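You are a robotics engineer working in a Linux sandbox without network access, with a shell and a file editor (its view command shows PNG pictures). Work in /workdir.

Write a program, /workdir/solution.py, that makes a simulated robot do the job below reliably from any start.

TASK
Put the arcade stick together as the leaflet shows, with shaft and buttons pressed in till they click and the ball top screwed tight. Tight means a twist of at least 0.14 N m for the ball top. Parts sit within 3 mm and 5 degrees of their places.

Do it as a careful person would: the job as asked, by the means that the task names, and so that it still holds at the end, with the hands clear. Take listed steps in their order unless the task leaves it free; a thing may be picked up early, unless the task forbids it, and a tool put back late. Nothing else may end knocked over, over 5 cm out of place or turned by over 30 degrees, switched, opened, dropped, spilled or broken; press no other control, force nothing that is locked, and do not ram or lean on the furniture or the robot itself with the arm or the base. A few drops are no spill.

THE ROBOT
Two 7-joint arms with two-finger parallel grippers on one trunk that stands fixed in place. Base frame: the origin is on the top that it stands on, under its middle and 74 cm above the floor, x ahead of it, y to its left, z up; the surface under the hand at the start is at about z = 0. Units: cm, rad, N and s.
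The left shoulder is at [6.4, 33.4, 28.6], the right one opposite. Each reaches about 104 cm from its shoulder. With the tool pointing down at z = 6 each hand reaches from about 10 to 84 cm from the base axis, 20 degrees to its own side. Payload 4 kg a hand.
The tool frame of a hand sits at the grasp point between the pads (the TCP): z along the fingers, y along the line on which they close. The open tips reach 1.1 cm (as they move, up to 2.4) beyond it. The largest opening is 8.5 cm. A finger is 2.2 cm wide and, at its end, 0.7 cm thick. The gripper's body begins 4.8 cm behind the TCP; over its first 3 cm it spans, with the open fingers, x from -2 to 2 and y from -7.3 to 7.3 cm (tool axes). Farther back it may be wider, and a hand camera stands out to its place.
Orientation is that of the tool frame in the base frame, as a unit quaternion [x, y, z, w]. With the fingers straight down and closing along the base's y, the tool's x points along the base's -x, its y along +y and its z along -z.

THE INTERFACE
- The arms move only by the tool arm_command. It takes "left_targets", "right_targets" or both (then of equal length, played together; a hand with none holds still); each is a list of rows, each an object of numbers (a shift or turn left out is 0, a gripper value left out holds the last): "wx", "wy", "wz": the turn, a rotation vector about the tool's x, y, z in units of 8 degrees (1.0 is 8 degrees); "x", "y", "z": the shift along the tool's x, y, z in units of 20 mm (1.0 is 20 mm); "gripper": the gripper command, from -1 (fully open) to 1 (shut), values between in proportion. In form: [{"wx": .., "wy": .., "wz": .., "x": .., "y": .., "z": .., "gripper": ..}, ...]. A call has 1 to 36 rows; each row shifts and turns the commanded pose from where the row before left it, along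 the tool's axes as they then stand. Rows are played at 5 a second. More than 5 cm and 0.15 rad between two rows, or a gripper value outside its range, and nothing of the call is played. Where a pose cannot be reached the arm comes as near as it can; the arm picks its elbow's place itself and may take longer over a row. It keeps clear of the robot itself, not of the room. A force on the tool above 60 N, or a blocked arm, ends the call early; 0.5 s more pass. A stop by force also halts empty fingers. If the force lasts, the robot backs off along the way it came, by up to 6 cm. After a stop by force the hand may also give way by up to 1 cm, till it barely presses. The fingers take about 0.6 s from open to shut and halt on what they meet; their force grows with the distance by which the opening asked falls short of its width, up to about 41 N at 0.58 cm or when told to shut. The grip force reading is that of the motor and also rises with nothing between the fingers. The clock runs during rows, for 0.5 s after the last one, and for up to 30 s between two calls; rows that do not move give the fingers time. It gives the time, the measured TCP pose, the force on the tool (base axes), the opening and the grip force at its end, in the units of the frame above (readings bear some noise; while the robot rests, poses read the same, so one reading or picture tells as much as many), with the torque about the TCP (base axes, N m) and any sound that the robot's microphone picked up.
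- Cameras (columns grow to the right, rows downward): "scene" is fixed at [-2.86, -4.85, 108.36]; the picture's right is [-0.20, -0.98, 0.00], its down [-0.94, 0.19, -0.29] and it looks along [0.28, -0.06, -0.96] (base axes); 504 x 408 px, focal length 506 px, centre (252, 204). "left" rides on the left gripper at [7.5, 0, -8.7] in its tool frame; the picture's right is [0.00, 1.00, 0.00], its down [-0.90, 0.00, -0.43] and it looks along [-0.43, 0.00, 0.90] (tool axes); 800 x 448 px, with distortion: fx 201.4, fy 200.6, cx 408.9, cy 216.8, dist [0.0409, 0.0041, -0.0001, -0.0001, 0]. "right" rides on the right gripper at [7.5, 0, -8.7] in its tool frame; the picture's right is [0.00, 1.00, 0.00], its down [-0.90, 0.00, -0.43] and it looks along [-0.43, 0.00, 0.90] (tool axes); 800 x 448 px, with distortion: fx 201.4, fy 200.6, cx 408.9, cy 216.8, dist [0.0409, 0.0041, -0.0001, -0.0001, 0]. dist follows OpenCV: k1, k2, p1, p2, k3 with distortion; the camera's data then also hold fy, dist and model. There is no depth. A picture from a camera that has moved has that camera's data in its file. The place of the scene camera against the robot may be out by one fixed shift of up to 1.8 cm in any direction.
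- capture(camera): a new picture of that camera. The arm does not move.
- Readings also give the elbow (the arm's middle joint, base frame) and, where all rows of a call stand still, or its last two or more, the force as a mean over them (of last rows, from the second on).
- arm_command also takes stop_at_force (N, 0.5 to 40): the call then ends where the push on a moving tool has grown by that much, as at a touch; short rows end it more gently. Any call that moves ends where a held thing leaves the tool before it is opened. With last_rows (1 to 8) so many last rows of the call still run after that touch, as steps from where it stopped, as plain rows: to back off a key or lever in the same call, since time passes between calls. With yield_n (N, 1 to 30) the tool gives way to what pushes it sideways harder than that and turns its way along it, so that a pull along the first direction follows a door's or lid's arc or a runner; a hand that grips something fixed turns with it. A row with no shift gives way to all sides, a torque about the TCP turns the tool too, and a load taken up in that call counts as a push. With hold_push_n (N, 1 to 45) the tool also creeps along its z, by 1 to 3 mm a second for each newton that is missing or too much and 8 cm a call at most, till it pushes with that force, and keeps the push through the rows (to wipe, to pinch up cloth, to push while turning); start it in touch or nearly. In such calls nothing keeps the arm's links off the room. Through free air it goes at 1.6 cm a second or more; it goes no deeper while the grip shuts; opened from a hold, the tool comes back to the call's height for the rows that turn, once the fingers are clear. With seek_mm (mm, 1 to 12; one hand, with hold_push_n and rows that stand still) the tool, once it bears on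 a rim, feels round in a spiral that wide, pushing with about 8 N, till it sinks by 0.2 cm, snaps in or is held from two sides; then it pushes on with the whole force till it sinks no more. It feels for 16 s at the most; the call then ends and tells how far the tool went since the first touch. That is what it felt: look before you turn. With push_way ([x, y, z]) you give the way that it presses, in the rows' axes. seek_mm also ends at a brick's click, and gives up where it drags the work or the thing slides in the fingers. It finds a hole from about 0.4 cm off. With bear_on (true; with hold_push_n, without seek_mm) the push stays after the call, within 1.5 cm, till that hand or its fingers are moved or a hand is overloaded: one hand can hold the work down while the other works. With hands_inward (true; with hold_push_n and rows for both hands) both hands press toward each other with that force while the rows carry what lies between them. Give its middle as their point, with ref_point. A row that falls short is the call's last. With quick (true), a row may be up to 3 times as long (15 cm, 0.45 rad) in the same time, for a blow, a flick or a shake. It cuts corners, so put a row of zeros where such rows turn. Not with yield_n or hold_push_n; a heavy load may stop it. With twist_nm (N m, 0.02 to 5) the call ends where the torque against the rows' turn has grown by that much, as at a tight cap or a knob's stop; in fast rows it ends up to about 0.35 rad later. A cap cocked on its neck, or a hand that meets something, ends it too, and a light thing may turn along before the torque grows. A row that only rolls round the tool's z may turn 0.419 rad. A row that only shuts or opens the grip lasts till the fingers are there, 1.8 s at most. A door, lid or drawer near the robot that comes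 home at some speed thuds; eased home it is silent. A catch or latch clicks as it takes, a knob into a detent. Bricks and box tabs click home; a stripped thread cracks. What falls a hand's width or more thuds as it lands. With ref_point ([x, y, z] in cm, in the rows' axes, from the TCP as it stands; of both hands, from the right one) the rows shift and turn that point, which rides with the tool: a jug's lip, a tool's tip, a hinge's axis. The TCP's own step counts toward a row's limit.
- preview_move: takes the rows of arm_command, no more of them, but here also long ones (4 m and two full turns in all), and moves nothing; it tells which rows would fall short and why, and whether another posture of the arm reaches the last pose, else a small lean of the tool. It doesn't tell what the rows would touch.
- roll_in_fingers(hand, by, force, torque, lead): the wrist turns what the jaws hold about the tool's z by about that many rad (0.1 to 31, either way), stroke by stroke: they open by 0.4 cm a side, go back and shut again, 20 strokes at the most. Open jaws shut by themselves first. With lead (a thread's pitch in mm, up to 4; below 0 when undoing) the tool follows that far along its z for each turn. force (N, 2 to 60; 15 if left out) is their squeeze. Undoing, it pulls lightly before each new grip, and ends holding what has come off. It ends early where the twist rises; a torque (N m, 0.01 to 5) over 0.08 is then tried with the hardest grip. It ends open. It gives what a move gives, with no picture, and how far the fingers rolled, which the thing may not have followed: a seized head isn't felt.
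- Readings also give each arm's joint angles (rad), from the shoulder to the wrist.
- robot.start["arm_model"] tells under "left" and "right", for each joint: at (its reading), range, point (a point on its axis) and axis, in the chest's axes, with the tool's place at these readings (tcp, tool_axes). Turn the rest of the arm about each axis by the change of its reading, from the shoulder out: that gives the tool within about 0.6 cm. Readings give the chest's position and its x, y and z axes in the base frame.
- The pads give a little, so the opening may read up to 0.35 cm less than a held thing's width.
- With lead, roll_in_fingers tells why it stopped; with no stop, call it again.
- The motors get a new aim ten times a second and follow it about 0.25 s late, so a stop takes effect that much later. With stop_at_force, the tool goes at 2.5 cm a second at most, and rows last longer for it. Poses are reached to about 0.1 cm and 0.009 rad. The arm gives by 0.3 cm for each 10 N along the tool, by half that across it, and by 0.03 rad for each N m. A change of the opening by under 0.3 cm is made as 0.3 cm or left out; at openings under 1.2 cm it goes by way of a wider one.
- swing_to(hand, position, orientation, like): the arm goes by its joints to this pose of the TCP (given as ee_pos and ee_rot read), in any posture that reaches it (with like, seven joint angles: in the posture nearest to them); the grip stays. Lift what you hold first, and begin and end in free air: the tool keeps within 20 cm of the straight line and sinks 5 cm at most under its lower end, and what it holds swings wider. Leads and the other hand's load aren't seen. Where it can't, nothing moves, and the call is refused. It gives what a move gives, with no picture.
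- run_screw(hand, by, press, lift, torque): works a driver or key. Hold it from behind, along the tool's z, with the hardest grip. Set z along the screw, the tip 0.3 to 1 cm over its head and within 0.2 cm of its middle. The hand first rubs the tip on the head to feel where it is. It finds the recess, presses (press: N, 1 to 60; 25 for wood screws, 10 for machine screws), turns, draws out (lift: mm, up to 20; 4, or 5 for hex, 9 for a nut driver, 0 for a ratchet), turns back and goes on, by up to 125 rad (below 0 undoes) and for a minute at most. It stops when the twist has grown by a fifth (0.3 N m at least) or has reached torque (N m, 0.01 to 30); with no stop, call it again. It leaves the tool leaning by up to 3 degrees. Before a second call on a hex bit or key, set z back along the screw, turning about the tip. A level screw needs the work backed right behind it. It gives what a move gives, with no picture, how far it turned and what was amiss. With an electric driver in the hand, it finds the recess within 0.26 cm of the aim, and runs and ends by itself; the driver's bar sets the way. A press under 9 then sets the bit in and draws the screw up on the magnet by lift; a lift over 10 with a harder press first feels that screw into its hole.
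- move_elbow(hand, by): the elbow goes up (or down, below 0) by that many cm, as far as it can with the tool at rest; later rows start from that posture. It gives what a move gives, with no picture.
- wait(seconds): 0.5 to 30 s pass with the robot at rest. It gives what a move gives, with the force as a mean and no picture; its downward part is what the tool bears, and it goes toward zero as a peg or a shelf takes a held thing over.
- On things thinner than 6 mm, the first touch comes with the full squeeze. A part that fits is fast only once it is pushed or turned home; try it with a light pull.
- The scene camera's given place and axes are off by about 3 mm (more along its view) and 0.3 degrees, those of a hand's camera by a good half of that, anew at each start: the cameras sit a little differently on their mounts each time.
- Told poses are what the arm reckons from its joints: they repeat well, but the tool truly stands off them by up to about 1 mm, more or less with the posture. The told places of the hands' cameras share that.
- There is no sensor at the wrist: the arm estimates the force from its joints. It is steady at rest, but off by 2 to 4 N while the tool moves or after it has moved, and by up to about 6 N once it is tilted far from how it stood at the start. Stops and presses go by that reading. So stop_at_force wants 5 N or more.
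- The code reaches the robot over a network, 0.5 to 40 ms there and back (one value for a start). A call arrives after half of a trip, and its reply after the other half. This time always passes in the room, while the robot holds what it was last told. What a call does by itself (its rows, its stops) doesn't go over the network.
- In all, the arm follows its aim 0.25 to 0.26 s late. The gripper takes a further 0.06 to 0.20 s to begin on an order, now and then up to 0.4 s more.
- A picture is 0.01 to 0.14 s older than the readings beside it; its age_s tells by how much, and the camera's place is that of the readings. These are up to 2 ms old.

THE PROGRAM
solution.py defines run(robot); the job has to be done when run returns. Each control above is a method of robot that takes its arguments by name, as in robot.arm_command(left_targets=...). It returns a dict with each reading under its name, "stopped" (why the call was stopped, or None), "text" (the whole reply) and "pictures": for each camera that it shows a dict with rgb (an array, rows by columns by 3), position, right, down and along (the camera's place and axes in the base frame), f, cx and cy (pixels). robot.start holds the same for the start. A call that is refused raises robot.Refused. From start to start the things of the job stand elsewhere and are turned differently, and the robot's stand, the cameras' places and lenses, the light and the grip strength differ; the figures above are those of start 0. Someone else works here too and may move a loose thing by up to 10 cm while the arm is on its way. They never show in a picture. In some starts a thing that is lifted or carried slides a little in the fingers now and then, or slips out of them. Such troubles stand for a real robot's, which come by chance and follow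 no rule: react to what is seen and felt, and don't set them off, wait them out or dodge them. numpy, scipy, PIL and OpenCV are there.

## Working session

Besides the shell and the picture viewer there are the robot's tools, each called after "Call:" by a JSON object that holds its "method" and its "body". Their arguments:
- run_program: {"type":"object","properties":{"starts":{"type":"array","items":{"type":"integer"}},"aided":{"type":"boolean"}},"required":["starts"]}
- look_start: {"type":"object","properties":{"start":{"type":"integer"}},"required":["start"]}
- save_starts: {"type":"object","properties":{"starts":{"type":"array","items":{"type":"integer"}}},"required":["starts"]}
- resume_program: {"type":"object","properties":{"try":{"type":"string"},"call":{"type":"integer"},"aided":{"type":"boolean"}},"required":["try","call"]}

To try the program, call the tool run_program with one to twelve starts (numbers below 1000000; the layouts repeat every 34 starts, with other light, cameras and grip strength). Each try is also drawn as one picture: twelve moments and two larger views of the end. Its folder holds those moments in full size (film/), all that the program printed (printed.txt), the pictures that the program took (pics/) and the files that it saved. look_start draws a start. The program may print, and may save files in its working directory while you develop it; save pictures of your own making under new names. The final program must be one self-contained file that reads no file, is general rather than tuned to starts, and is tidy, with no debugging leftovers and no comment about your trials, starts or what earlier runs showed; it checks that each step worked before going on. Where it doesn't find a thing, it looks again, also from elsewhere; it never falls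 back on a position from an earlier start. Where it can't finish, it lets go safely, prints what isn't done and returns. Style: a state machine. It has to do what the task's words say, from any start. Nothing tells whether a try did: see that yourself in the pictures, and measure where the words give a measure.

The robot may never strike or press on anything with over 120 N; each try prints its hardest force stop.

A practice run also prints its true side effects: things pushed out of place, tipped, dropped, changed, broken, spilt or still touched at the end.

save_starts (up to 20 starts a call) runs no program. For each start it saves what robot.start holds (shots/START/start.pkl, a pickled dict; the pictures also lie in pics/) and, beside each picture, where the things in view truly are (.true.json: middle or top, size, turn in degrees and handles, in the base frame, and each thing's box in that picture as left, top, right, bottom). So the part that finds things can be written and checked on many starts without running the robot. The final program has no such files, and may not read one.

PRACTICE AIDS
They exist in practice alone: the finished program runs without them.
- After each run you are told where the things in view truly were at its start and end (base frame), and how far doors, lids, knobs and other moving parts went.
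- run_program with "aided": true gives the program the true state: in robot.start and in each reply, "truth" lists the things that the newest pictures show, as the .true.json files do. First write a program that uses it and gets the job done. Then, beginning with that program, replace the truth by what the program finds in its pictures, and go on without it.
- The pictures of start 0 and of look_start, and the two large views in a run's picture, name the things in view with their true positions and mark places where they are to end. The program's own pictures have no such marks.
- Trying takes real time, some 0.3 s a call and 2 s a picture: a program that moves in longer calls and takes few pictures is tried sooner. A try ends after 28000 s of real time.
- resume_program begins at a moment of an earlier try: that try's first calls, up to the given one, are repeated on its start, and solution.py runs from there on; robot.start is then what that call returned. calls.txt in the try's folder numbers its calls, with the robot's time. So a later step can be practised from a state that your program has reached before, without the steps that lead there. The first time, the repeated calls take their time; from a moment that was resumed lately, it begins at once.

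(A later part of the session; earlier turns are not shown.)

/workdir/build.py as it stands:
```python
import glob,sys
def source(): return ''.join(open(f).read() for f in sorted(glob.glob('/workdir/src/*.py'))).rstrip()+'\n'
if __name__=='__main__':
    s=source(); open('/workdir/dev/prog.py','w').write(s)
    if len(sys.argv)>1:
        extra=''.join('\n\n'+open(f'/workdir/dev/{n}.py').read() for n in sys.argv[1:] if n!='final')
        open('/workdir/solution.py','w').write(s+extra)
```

```bash
cd /workdir; cat src/90_machine.py
```

```text
# --------------------------------------------------------- the state machine

# Rounds of poses to look from, as (x, y, yaw in degrees) of the left and of the right hand.
SURVEYS = (
    (((47, 42, 90), (47, -42, -90)), ((34, 12, 90), (30, -44, -90)),
     ((16, 17, 60), (16, -20, -60)), ((30, 44, 90), (34, -14, -90))),
    (((50, 46, 140), (46, -52, -150)), ((46, 6, 100), (24, -50, -150)),
     ((22, 12, 130), (22, -16, -130)), ((24, 46, 150), (46, -16, -100))))
# Sideways shifts, in the tool frame, for one try after another to put a part in.
NUDGES = np.array([(0, 0, 0), (0, 0, 0), (.12, 0, 0), (-.12, 0, 0), (0, .12, 0), (0, -.12, 0), (.25, 0, 0), (-.25, 0, 0)])
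MOST_MISSES = 3     # after more, the part is set down and the panel is looked over


class State(Enum):
    """Each state is carried out by the method of its name, which gives the next one."""
    START = auto()
    SURVEY = auto()
    CHOOSE = auto()
    INSPECT = auto()
    SEEK_HOLE = auto()
    AIM = auto()
    GRASP = auto()
    SET_DOWN = auto()
    CARRY = auto()
    ALIGN = auto()
    INSERT = auto()
    PRESS = auto()
    THREAD = auto()
    SCREW = auto()
    CHECK = auto()
    RECOVER = auto()
    LOST = auto()
    SEEK = auto()
    FINISH = auto()
    GIVE_UP = auto()
    DONE = auto()


class Assembly:
    """Takes the leaflet's steps one by one."""

    def __init__(self, robot):
        self.link = Link(robot)
        self.arms = {hand: Arm(self.link, hand) for hand in SHOULDERS}
        self.scene = Scene()
        self.arm = self.arms["left"]    # the arm at work; the other one rests
        self.part = None                # the part that is being fetched
        self.views = []                 # pictures of it
        self.grip = None
        self.aim_at = None              # the pose that takes the held part into its place
        self.misses = 0                 # tries in vain to put the held part in
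        self.surveys = cycle(SURVEYS)
        self.visits = Counter()         # of each state, within the present step

    def run(self):
        state = State.START
        while state is not State.DONE:
            state = self.enter(state)

    def enter(self, state):
        self.visits[state] += 1
        try:
            if self.visits[state] > (6 if state is State.SURVEY else 24):
                raise Stuck(f"too many tries to {state.name.lower()}")
            return getattr(self, state.name.lower())()
        except Blocked:
            self.arm.shunned.append(self.arm.goal)
            return State.RECOVER
        except Dropped:
            return State.LOST
        except (Stuck, self.link.robot.Refused) as reason:
            print(f"Stopping: {reason}")
            return State.DONE if state is State.GIVE_UP else State.GIVE_UP

    # ---- planning

    @property
    def step(self):
        return STEPS[len(self.scene.fitted)]

    def heights(self, hand=None, without=()):
        """The obstacles for a hand, with the other one at rest."""
        hand = hand or self.arm.hand
        idle = self.arms["right" if hand == "left" else "left"]
        return Heights(self.scene, idle.home, without, self.arms[hand].shunned)

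    def heights_at_entry(self, hand):
        """The obstacles for putting a part in. The lever stands between the fingers, so it is none."""
        return self.heights(hand, [self.part] + [step for step in STEPS if step.place == self.step.place])

    def plan_entry(self, hand, load, heights, now=None):
        """The pose that puts a held part in, or None if it sits too much askew for that."""
        pitch = slant(load.axis)
        if angle_between(load.axis, -UP) > np.radians(load.shape.slant + (0 if now is None else 3)):
            return None
        found = placing(hand, load, [self.scene.entry(self.step)], pitch, heights, now, 1.5 if load.shape is BALL else 2.7)
        return found if np.isfinite(found.cost) else None

    def plan_grip(self, part, hands):
        return next(filter(None, (self.best_grip(ways, hands) for ways in guises(part))), None)

    def best_grip(self, ways, hands):
        """The best grip from which a part can be put in; failing that, one from which it can be set down anew."""
        best = []
        for hand in hands:
            heights, at_entry = self.heights(hand, [self.part]), self.heights_at_entry(hand)
            now, entries, options = self.arms[hand].pose, {}, []
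            for grip in (grip for way in ways for grip in grips(hand, way, heights)):
                load = grip.part.in_tool(grip.pose)
                key = (load.shape, *np.round(np.r_[load.foot, load.axis], 2))
                if key not in entries:
                    entry = self.plan_entry(hand, load, at_entry)
                    left = askew(load.axis)
                    entries[key] = entry.cost if entry else 9 + 2 * abs(slant(load.axis)) + 9 * left + 6 * (left > 0.1)
                options.append(grip._replace(cost=grip.cost + entries[key] + 0.8 * (hand != self.arm.hand)))
            options = [grip._replace(cost=grip.cost + effort(hand, now, grip.pose))
                       for grip in sorted(options, key=lambda grip: grip.cost)[:150]]
            for grip in sorted(options, key=lambda grip: grip.cost)[:6]:
                if route(hand, now, raised(grip.pose, LOOK_HEIGHT), np.concatenate(hand_points(grip.opening)), heights):
                    best.append(grip)
                    break
        return min(best, key=lambda grip: grip.cost, default=None)

    def plan_set_down(self, heights):
        """A pose that stands the held part on a free place, as upright as the hand can."""
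        arm, spots = self.arm, self.scene.free_spots(heights)
        spots = spots[np.abs(np.linalg.norm(spots[:, :2] - SHOULDERS[arm.hand][:2], axis=1) - 38) < 18]
        spots, wanted = spots[::len(spots) // 50 + 1], slant(arm.load.axis)
        pitches = np.r_[PITCHES, np.clip(wanted, PITCHES[0], PITCHES[-1])]
        for pitch in sorted(pitches, key=lambda pitch: abs(wrap(pitch - wanted))) if len(spots) else ():
            axis = tool_axes(0, pitch) @ arm.load.axis
            found = placing(arm.hand, arm.load, spots + sag(arm.load.shape, axis) * UP, pitch, heights, arm.pose,
                            next_pitch=0 if axis[2] > 0.95 else -0.7 * np.sign(pitch))
            if np.isfinite(found.cost):
                return found.pose
        raise Stuck("there is no place to set the part down")

    # ---- looking

    def over_panel(self, twist, z):
        """A pose from which the hand at work sees the panel."""
        middle = self.scene.case.world((3, 0, 0))
        bearing = np.arctan2(*(middle - SHOULDERS[self.arm.hand])[1::-1])
        return Pose(middle + z * UP, tool_axes(bearing + np.pi + twist * self.arm.side))

    def panel_views(self):
        """Pictures of the panel at three turns of the wrist."""
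        heights, views = self.heights(), []
        for twist, z in ((-2.0, 21), (-0.9, max(14, heights.loose + 5)), (0.3, 18)):
            with suppress(Blocked):
                self.arm.travel(self.over_panel(twist, z), heights, 8.5)
            views.append(self.arm.look())
        return views

    def calibrate(self):
        """Learn how the camera sits on the hand."""
        arm, scene, views = self.arm, self.scene, self.panel_views()
        case, _, met = fit_case(views, scene.case, scene.fitted, (10, 6, 3))
        if met < 0.3:
            case = find_case(views, scene.fitted) or case
        case, mount, met = fit_case(views, case, scene.fitted, (4, 2.5, 1.5), arm.mount)
        if met > 0.6:
            scene.case, arm.mount, arm.calibrated = case, mount, True

    def refit_case(self, view, part):
        """Bring the case's place up to date from a picture in which a part may hide some of it."""
        scene = self.scene
        case, _, met = fit_case([view], scene.case, scene.fitted, (5, 3, 2, 1.5), blinds=[np.concatenate(part.rings())])
        found = met > (0.65 if self.visits[State.ALIGN] < 2 else 0.4)
        if found:
            scene.case = case
        return found

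    def note_new_parts(self, view):
        """Add the parts that a picture shows where none was known."""
        clear = view.clear & ~view.mask(self.scene.blinds(), 2)
        known = self.scene.parts
        known += [part for part in parts_in_view(view, clear, self.arm.ground, self.scene, known) if part.score > 0.4]

    def make_out(self, guess, reach):
        """What the latest pictures show where a part is thought to be."""
        if guess.in_holder:
            return find_shaft(self.views, guess.middle, reach)
        if guess.shape is SHAFT:
            return find_fallen_shaft(self.views, self.arm.ground, self.scene, guess)
        near, view = guess.middle, self.views[-1]
        shapes, levels = [self.step.shape] if guess.on_panel else self.scene.shapes(guess.colour), self.scene.levels(near)
        if len(self.views) > 1 and {LARGE, BALL} == set(shapes) and angle_between(unit(view.eye - near), UP) > STEEP:
            shapes = [identify([view], near, guess.colour, shapes, levels, reach).shape]
        return identify(self.views, near, guess.colour, shapes, levels, reach)

    def look_at_part(self):
        """Take another picture of the part. Tells whether it is still there, and is the one that is wanted."""
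        scene, guess, wanted, view = self.scene, self.part, self.step.shape, self.arm.look()
        view.clear &= ~scene.misleading(view, guess)
        self.views = self.views[-1:] + [view]
        first = len(self.views) == 1
        scene.parts.remove(guess)
        part = self.make_out(guess, 1.5 if first else 0.6)
        if part.score < 0.5 and not first:      # the earlier picture may be wrong, or out of date
            self.views = [view]
            part = best_of([part, self.make_out(guess, 2.0)])
        found = bool(part.score > (0.5 if guess.on_panel else 0.4))
        alike = first and {part.shape, wanted} == {LARGE, BALL}    # as they are from high above
        part = replace(part, shape=wanted, axis=UP) if alike else replace(part, sure=found)
        if found and part.shape is wanted is BALL:
            part = part.turned_to(self.ball_axis(part))
        self.part = part
        scene.parts += [part] * found
        if first or not found:
            self.note_new_parts(view)
        if found and part.shape is wanted:
            return True
        self.arm.shunned.append(self.grip.pose)     # the next look at this place is to be from elsewhere
        return False

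    def note_hole(self, views, ball):
        hole = find_hole(views, ball)
        if hole is not None:
            self.scene.ball_axis = -hole

    def ball_axis(self, ball):
        """How the ball is turned. If that isn't known, it is taken to lie on its side, and so gets turned over."""
        self.note_hole(self.views, ball)
        if self.scene.ball_axis is not None:
            return self.scene.ball_axis
        return turn(0.8 * self.visits[State.SET_DOWN] * UP) @ unit((ball.foot - SHOULDERS[self.arm.hand]) * (1, 1, 0))

    # ---- moving

    def go_home(self, arm):
        if np.linalg.norm(arm.pose.p - arm.home.p) > 1:
            try:
                arm.travel(arm.home, self.heights(arm.hand))
            except Blocked:
                arm.swing_home()

    def work_with(self, hand):
        """Rest the other arm, and see to it that this one's camera is calibrated."""
        self.arm = self.arms[hand]
        for arm in self.arms.values():
            if arm is not self.arm:
                self.go_home(arm)
        if not self.arm.calibrated:
            self.calibrate()

    def let_go(self):
        """Open, and go straight up till the tips are over the part."""
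        part, self.arm.load = self.arm.load.in_base(self.arm.pose), None
        self.arm.set_gap(release_gap(part.shape))
        rise = self.arm.pose.p[2] - self.arm.aim.p[2] + part.shape.height - part.shape.grip + part.shape.bite + 0.8
        self.arm.move(raised(self.arm.aim, rise))
        return part

    def try_again(self):
        """Lift a part that hasn't gone in. If it touched early, it hangs that much lower or something is in the way."""
        arm, step = self.arm, self.step
        early = arm.load.in_base(arm.pose).foot[2] - step.mouth
        self.misses += 1
        if step in HOLES and early > (arm.load.pivot - tip_reach(arm.gap) * UP) @ arm.load.axis + 0.5:
            self.misses += MOST_MISSES
        elif step.mouth == PANEL and early > 0.1:
            arm.load = arm.load.lowered(early)
        arm.move(raised(arm.aim, 1.6 + max(-early, 0)))
        return State.SET_DOWN if self.misses > MOST_MISSES and step.shape is not SHAFT else State.ALIGN

    def step_done(self):
        self.scene.fitted.append(self.step)
        self.visits.clear()
        self.link.clicks = 0
        for arm in self.arms.values():
            arm.shunned = []
        return State.CHOOSE if len(self.scene.fitted) < len(STEPS) else State.FINISH

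    # ---- states

    def start(self):
        for arm in self.arms.values():
            arm.swing_home()
        return State.SURVEY

    def survey(self):
        """Look over the whole table with both hands."""
        arms, views = list(self.arms.values()), ([], [])
        for arm in arms:
            self.go_home(arm)
        for places in next(self.surveys):
            rows = {}
            for arm, (x, y, yaw) in zip(arms, places):
                goal = Pose(np.array([x, y, HOME_HEIGHT]), tool_axes(np.radians(yaw)))
                rows[arm.hand] = arm.rows([sweep(arm.hand, arm.aim, goal)], 4.5)
                rows[arm.hand][0]["gripper"] = -1.0
            self.link.play(rows)
            for arm, some in zip(arms, views):
                arm.reckon()
                some.append(arm.look())
        self.link.play({arm.hand: arm.rows([sweep(arm.hand, arm.aim, arm.home)], 4.5) for arm in arms})
        for arm in arms:
            arm.reckon()
            if arm.swivelled(0.5):
                arm.swing_home()
        grounds = self.scene.survey(views)
        if grounds is None:
            return State.SURVEY
        for arm, ground in zip(arms, grounds):
            arm.ground = ground
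        return State.CHOOSE

    def choose(self):
        """Pick out a part that may be the one for this step, and a hand that can take it."""
        step = self.step
        parts = [part for part in self.scene.parts if part.colour == step.colour and (part.shape is step.shape or not part.sure)]
        for part in sorted(parts, key=lambda part: (not part.on_panel, part.shape is not step.shape, part.score < 0.5)):
            part.shape, self.part, self.views = step.shape, part, []
            self.grip = self.plan_grip(part, SHOULDERS)
            if self.grip is None and not part.sure:
                self.grip = self.plan_grip(replace(part, foot=part.foot + 3 * UP), SHOULDERS)
            if self.grip is not None:
                self.work_with(self.grip.hand)
                return State.INSPECT
        return State.SEEK if self.visits[State.SURVEY] > 2 * self.visits[State.SEEK] + 1 else State.SURVEY

    def inspect(self):
        """Look at the part from above."""
        self.arm.travel(raised(self.grip.pose, LOOK_HEIGHT), self.heights(), self.grip.opening, self.grip.pose)
        if not self.look_at_part():
            return State.CHOOSE
        self.grip = self.plan_grip(self.part, [self.arm.hand])
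        if self.grip is None:
            return State.CHOOSE
        return State.SEEK_HOLE if self.step.shape is BALL and self.scene.ball_axis is None else State.AIM

    def seek_hole(self):
        """Look at the ball from low down on all sides, till its hole shows."""
        arm, heights = self.arm, self.heights()
        R = tool_axes(np.arctan2(*(self.part.foot - SHOULDERS[arm.hand])[1::-1]) + span(0.55, 5.75, 1.04), -0.35)
        poses = Pose(self.part.pivot + 5.7 * UP + 3 * R[..., 0], R)
        for k in np.flatnonzero(np.isfinite(pose_costs(arm.hand, poses, (8.5,), heights))):
            with suppress(Blocked):
                arm.travel(Pose(poses.p[k], R[k]), heights, 8.5)
                view = arm.look()
                self.note_hole([view], refine([view], self.part, np.eye(3), STANDING, (4, 2.5, 1.5)))
            if self.scene.ball_axis is not None:
                break
        return State.AIM

    def aim(self):
        """Come down till the tips are just over the part, and look again."""
        over = max(ring[:, 2].max() for ring in self.part.rings()) + 1.5
        lowest = carried(hand_points(self.grip.opening)[0], self.grip.pose)[:, 2].min()
        last = self.grip
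        self.arm.travel(raised(last.pose, max(over, 4.5) - lowest), self.heights(), last.opening, last.pose)
        if not self.look_at_part():
            return State.CHOOSE
        self.grip = self.plan_grip(self.part, [self.arm.hand])
        if self.grip is None:
            return State.CHOOSE
        turned = turn_between(last.pose, self.grip.pose)
        return State.GRASP if turned < 0.2 and np.linalg.norm(last.pose.p - self.grip.pose.p) < 1.5 else State.AIM

    def grasp(self):
        """Go down round the part, shut, and check the width of what the fingers hold."""
        arm, goal, shape = self.arm, self.grip.pose, self.grip.part.shape
        arm.move(raised(goal, arm.aim.p[2] - goal.p[2]), gap=self.grip.opening)
        if not arm.feel_to(goal.p[2], 8):
            raise Blocked
        arm.set_gap(0)
        if abs(arm.gap - shape.width) > shape.play:
            arm.set_gap(self.grip.opening)
            raise Blocked
        load = self.grip.part.in_tool(arm.pose)
        if shape is not BALL:
            load = load.turned_to(unit(load.axis * (1, 0, 1)))
        arm.load, self.misses = replace(load, foot=load.foot - load.pivot * (0, 1, 0)), 0
        self.scene.parts.remove(self.part)
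        self.visits[State.SURVEY] = self.visits[State.SEEK] = 0
        if self.part.in_holder:
            arm.feel_to(goal.p[2] + 2.2, 15)
            if arm.gap < shape.width - 0.2:
                self.let_go()
                self.scene.parts.append(self.part)
                return State.CHOOSE
            self.scene.shaft_taken = True
        return State.CARRY

    def set_down(self):
        """Stand the part on the table, to take it anew."""
        arm, heights = self.arm, self.heights()
        goal = self.plan_set_down(heights)
        arm.travel(raised(goal, 1.5), heights, then=goal)
        arm.feel_to(goal.p[2] - 0.05, 6, 0.3)
        part = replace(self.let_go(), sure=False, score=1.0)
        if part.shape is BALL and self.scene.ball_axis is not None:
            self.scene.ball_axis = UP if part.axis[2] > 0.94 else part.axis    # it rolls onto its flat
        self.scene.parts.insert(0, part)
        return State.SEEK if self.misses > MOST_MISSES else State.CHOOSE

    def carry(self):
        """Bring the part to just over its place."""
        arm, step, heights = self.arm, self.step, self.heights()
        arm.load = hanging(arm.load, arm.gap)
        found = self.plan_entry(arm.hand, arm.load, self.heights_at_entry(arm.hand), arm.pose)
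        if found is None or step.shape is BALL and self.scene.ball_axis is not UP:
            return State.SET_DOWN
        self.aim_at = found.pose
        arm.travel(raised(found.pose, max(step.mouth, heights.loose) + 1.6 - step.entry), heights, then=found.pose)
        return State.ALIGN

    def align(self):
        """See how the part sits in the fingers and where the case is, and line the two up."""
        arm, scene = self.arm, self.scene
        if self.step.shape is SHAFT:    # its tip shows better against the plain panel than against the socket
            aside = arm.aim.R[:, 1] * np.copysign(2, arm.aim.R[:, 1] @ (scene.case.world((0, 0, 0)) - arm.aim.p))
            arm.move(Pose(arm.aim.p + aside, arm.aim.R))
        view = arm.look()
        felt = self.misses and self.step.mouth == PANEL
        arm.load = find_load(view, hanging(arm.load, arm.gap), [0] if felt else span(0, 1.4, 0.1), self.misses > 0)
        if not self.refit_case(view, arm.load.in_base(view.tool)):
            arm.move(raised(arm.aim, max(24 - arm.aim.p[2], 0)))
            scene.case = find_case([arm.look()], scene.fitted) or scene.case
            return State.CARRY
        upright = angle_between(view.tool.R @ arm.load.axis, UP) < 0.03
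        R = view.tool.R if upright else tool_axes(yaw_pitch(self.aim_at.R)[0], slant(arm.load.axis))
        nudge = NUDGES[self.misses % len(NUDGES)]
        last, self.aim_at = self.aim_at, Pose(scene.entry(self.step) - R @ (arm.load.foot + nudge), R)
        if np.linalg.norm((self.aim_at.p - last.p)[:2]) > 1.2 or angle_between(R[:, 2], last.R[:, 2]) > 0.06:
            return State.CARRY
        return State.INSERT

    def insert(self):
        """Lead the part in, gently at first, and feel whether it has gone far enough."""
        arm, step = self.arm, self.step
        depth = self.aim_at.p[2]
        R = arm.aim.R if turn_between(arm.aim, self.aim_at) < 0.012 else self.aim_at.R
        above = Pose(self.aim_at.p + (step.mouth + 0.4 - step.entry) * UP, R)

        def caught():
            return arm.pose.p[2] - depth < step.caught - step.entry

        arm.move(Pose(above.p + max(arm.aim.p[2] - above.p[2], 0.3) * UP, R), 0.8)
        if arm.feel_to(above.p[2], 7):
            arm.settle(above, 0.12 if step in HOLES else 0.07)
            arm.feel_to(depth, 7, 0.25)
        if step.shape is not BALL and arm.pose.p[2] < above.p[2] - 0.15:
            if step.place == LEVER and not caught():
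                arm.push(10, seek_mm=4)
            if not caught():
                arm.feel_to(depth, 14, 0.25)
        if not caught():
            return self.try_again()
        if step.shape is BALL:
            return State.THREAD
        if step.shape is SHAFT:
            arm.push(25)
        self.let_go()
        return State.CHECK if step.shape in (SLEEVE, COLLAR) else State.PRESS

    def press(self):
        """Push the part with the shut fingertips till it clicks, provided that it stands as high as it should."""
        arm, step, R = self.arm, self.step, self.arm.aim.R
        if self.link.clicks:
            return self.step_done()
        top = self.scene.seated(step).foot + step.shape.height * UP
        edge = np.array([-1.1 * np.clip(R[2, 0] * 20, -1, 1), 0, tip_reach(0)])
        touch = Pose(top - R @ edge, R)
        arm.move(raised(touch, 2.2), gap=0)
        arm.feel_to(touch.p[2] + 0.2, 8)
        for force in (25, 35, 45):
            if not self.link.clicks and abs(arm.pose.p[2] - touch.p[2]) < 0.9:
                arm.push(force)
        proud = arm.pose.p[2] - touch.p[2]
        arm.move(raised(touch, 1.5 + max(proud, 0)))
        if self.link.clicks:
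            return self.step_done()
        return State.CHECK if abs(proud) < 0.5 else State.SEEK

    def thread(self):
        """Start the ball top on its thread, and try it with a light pull before the fingers ever open."""
        arm = self.arm
        arm.push(6, roll=1.2)
        resting = arm.pose
        arm.move(Pose(resting.p, arm.aim.R), 0.3)
        fast = not arm.feel_to(resting.p[2] + 1.0, 6, 0.15)
        if fast:
            arm.move(Pose(resting.p, arm.aim.R), 0.3)
            return State.SCREW
        self.misses += 1
        if self.misses % 3 == 0:
            self.scene.ball_axis = None
        return State.CARRY

    def screw(self):
        """Turn the ball top on till it stays tight under a second try."""
        arm, tight = self.arm, 0
        arm.load = None
        for _ in range(8):
            reply = self.link.call("roll_in_fingers", hand=arm.hand, by=20, force=20, torque=0.35, lead=1.0)
            tight = tight + 1 if "torque" in str(reply["stopped"]) else 0
            if tight == 2:
                break
        arm.reckon()
        arm.set_gap(5.5)
        arm.move(raised(arm.aim, 4))
        if tight < 2 and self.is_seated():
            raise Stuck("the ball top does not get tight")
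        return State.CHECK

    def is_seated(self, proud=0.3):
        """Whether a picture from where the hand is shows this step's part in its place, or at most so much higher."""
        view = self.arm.look()
        self.refit_case(view, self.scene.seated(self.step))
        seated, slack = self.scene.seated(self.step), 0.3 * (self.step.mouth == STUD)
        seen = refine([view], seated, np.eye(3), SEATED, (4, 2.5, 1.5))
        return seen.score > 0.35 and -0.3 - slack < seen.foot[2] - seated.foot[2] < proud + slack

    def check(self):
        """See that the part sits in its place, if need be from several sides."""
        arm = self.arm
        top = max(self.heights().loose, self.step.foot + self.step.shape.height)
        arm.move(raised(arm.aim, top + 3.5 - arm.aim.p[2]), gap=7)
        if self.is_seated():
            return self.step_done()
        for twist in (-1.5, -0.3, 0.9):
            pose = self.over_panel(twist, top + 5)
            with suppress(Blocked):
                arm.travel(Pose(self.scene.case.world((*self.step.place, top + 5)), pose.R), self.heights())
            if self.is_seated():
                return self.step_done()
        return State.SEEK

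    def recover(self):
        """After a move that didn't get there, go straight up, untangle the arm if it recurs, and plan anew."""
        arm = self.arm
        arm.feel_to(max(arm.aim.p[2] + 1, 16), 30)
        if self.visits[State.RECOVER] % 3 == 0:
            arm.swing_home()
        return State.CHOOSE if arm.load is None else State.CARRY

    def lost(self):
        """The part has left the fingers: let it come to rest. From right over its place, it may have fallen in."""
        arm, step = self.arm, self.step
        off_place = np.linalg.norm((arm.load.in_base(arm.pose).foot - self.scene.entry(step))[:2])
        arm.load = None
        self.link.call("wait", seconds=1.5)
        if off_place < 1 and step.shape is not BALL:
            arm.move(raised(arm.aim, 2), gap=7)
            if self.is_seated(0.8):
                return State.CHECK if step.shape in (SLEEVE, COLLAR) else State.PRESS
        return State.SEEK

    def seek(self):
        """Look whether this step's part lies astray on the panel; if not, look over the table."""
        arm, scene, step = self.arm, self.scene, self.step
        if step.shape is BALL:
            scene.ball_axis = None
        arm.feel_to(max(arm.aim.p[2] + 1, 16), 30)
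        views = self.panel_views()
        scene.case = find_case(views, scene.fitted) or scene.case
        spots = [spot for view in views if step.shape is not SHAFT for spot in strays_in_view(view, scene, step)]
        sightings = [Part(step.shape, step.colour, spot.middle - step.shape.height / 2 * UP, UP, spot.weight) for spot in spots]
        strays = [part for part in merge_parts(sightings) if part.score > 0.6]
        scene.parts = strays + [part for part in scene.parts if not part.on_panel]
        return State.CHOOSE if strays else State.SURVEY

    def finish(self):
        for arm in self.arms.values():
            self.go_home(arm)
        print("The arcade stick is put together.")
        return State.DONE

    def give_up(self):
        """Say what is left to do, set down what is held, and take the hands away."""
        print("Not done:", ", ".join(f"{step.colour} {step.shape.name}" for step in STEPS[len(self.scene.fitted):]))
        with suppress(Dropped, Blocked, Stuck):
            if self.arm.load is not None:
                self.set_down()
        for arm in self.arms.values():
            with suppress(Dropped):
                self.go_home(arm)
        return State.DONE


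def run(robot):
    Assembly(robot).run()
```

```bash
cd /workdir; grep -n SHAPES_OF_COLOUR dev/*.py | grep -v prog.py | head; sed -n 78,90p dev/mock.py; python build.py wrap; cd dev; time python mock.py 0 19 2>&1 | tail -3
```

```text
dev/e1.py:79:        shapes, levels = [self.step.shape] if guess.on_panel else SHAPES_OF_COLOUR[guess.colour], self.scene.levels(near)
dev/e4.py:2:between('src/20_job.py','SHAPES_OF_COLOUR = ','PLAIN = ','')
dev/e4.py:9:('''        shapes, levels = SHAPES_OF_COLOUR[spot.colour], scene.levels(spot.middle)
dev/e4.py:14:('''        shape = max(SHAPES_OF_COLOUR[group[0].colour], key=lambda s: sum(p.score for p in group if p.shape is s))
dev/e4.py:21:('''        shapes, levels = [self.step.shape] if guess.on_panel else SHAPES_OF_COLOUR[guess.colour], self.scene.levels(near)
dev/mock.py:83:        if not c: return Part(SHAPES_OF_COLOUR.get(colour,[SHAFT])[0],colour,near*(1,1,0),UP,.1)
        sc=sc or Scene(); sc.case,sc.board,sc.leaflet=s.case,s.board,s.leaflet; sc.table=np.array([[-15,-70],[75,-70],[75,70],[-15,70]],np.float32)
        sc.parts=[replace(p,sure=False) if p.shape is SHAFT else Part(p.shape,p.colour,p.middle*(1,1,0)+UP*s.level(p.foot),UP,.8) for p in s.parts if p.middle[2]<5]; return sc
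def patch(M):
    def identify(views,near,colour,shapes,levels,reach=1.2,thorough=True,**k):
        c=[p for p in M.parts if p.colour==colour and np.linalg.norm((p.middle-near)[:2])<reach+.8]
        if not c: return Part(SHAPES_OF_COLOUR.get(colour,[SHAFT])[0],colour,near*(1,1,0),UP,.1)
        M.last=c[0]; return replace(c[0].turned_to(UP) if c[0].shape is BALL else c[0],score=.8)
    def find_hole(views,ball):
        return -M.last.axis if any(-M.last.axis@unit(v.eye-ball.pivot)>.5 for v in views) else None
    def find_load(view,load,*a):
        p=M.held[M.cam]; return replace(p.turned_to(load.axis) if p.shape is BALL else p,score=.8)
    prog.identify=identify; prog.find_shaft=lambda views,near,reach:identify(views,near,'metal',[],[],reach); prog.find_hole=find_hole; prog.find_load=find_load
    prog.fit_case=lambda views,case,fitted,reaches,mount=None,blinds=():(M.case,mount,.9)
19 OK  14 t377 strain 0.99 cpu 23 [] 0sur 2set 
real	0m23.120s
user	0m22.930s
sys	0m0.350s
```

```bash
cd /workdir; sed -i "83s/SHAPES_OF_COLOUR.get(colour,\[SHAFT\])\[0\]/(shapes or [SHAFT])[0]/" dev/mock.py; cd dev; python mock.py 0.3 22 7 2>&1 | tail -3
```

```text
22 OK  14 t821 strain 1.02 cpu 34 ['ball@97/0', 'ball@0/0', 'ball@61/1', 'ball@80/0'] 0sur 6set 8set 11set 13set 13see 13sur 13set 13set 13set 13set 13see 13sur 13set 13see 13sur 13set 13see 13sur 13set 13set 
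7 OK  14 t535 strain 0.99 cpu 26 ['small@83/0', 'small@0/0', 'large@83/0'] 0sur 0see 0sur 0set 0see 0sur 5set 5see 5sur 7set 7set 
```

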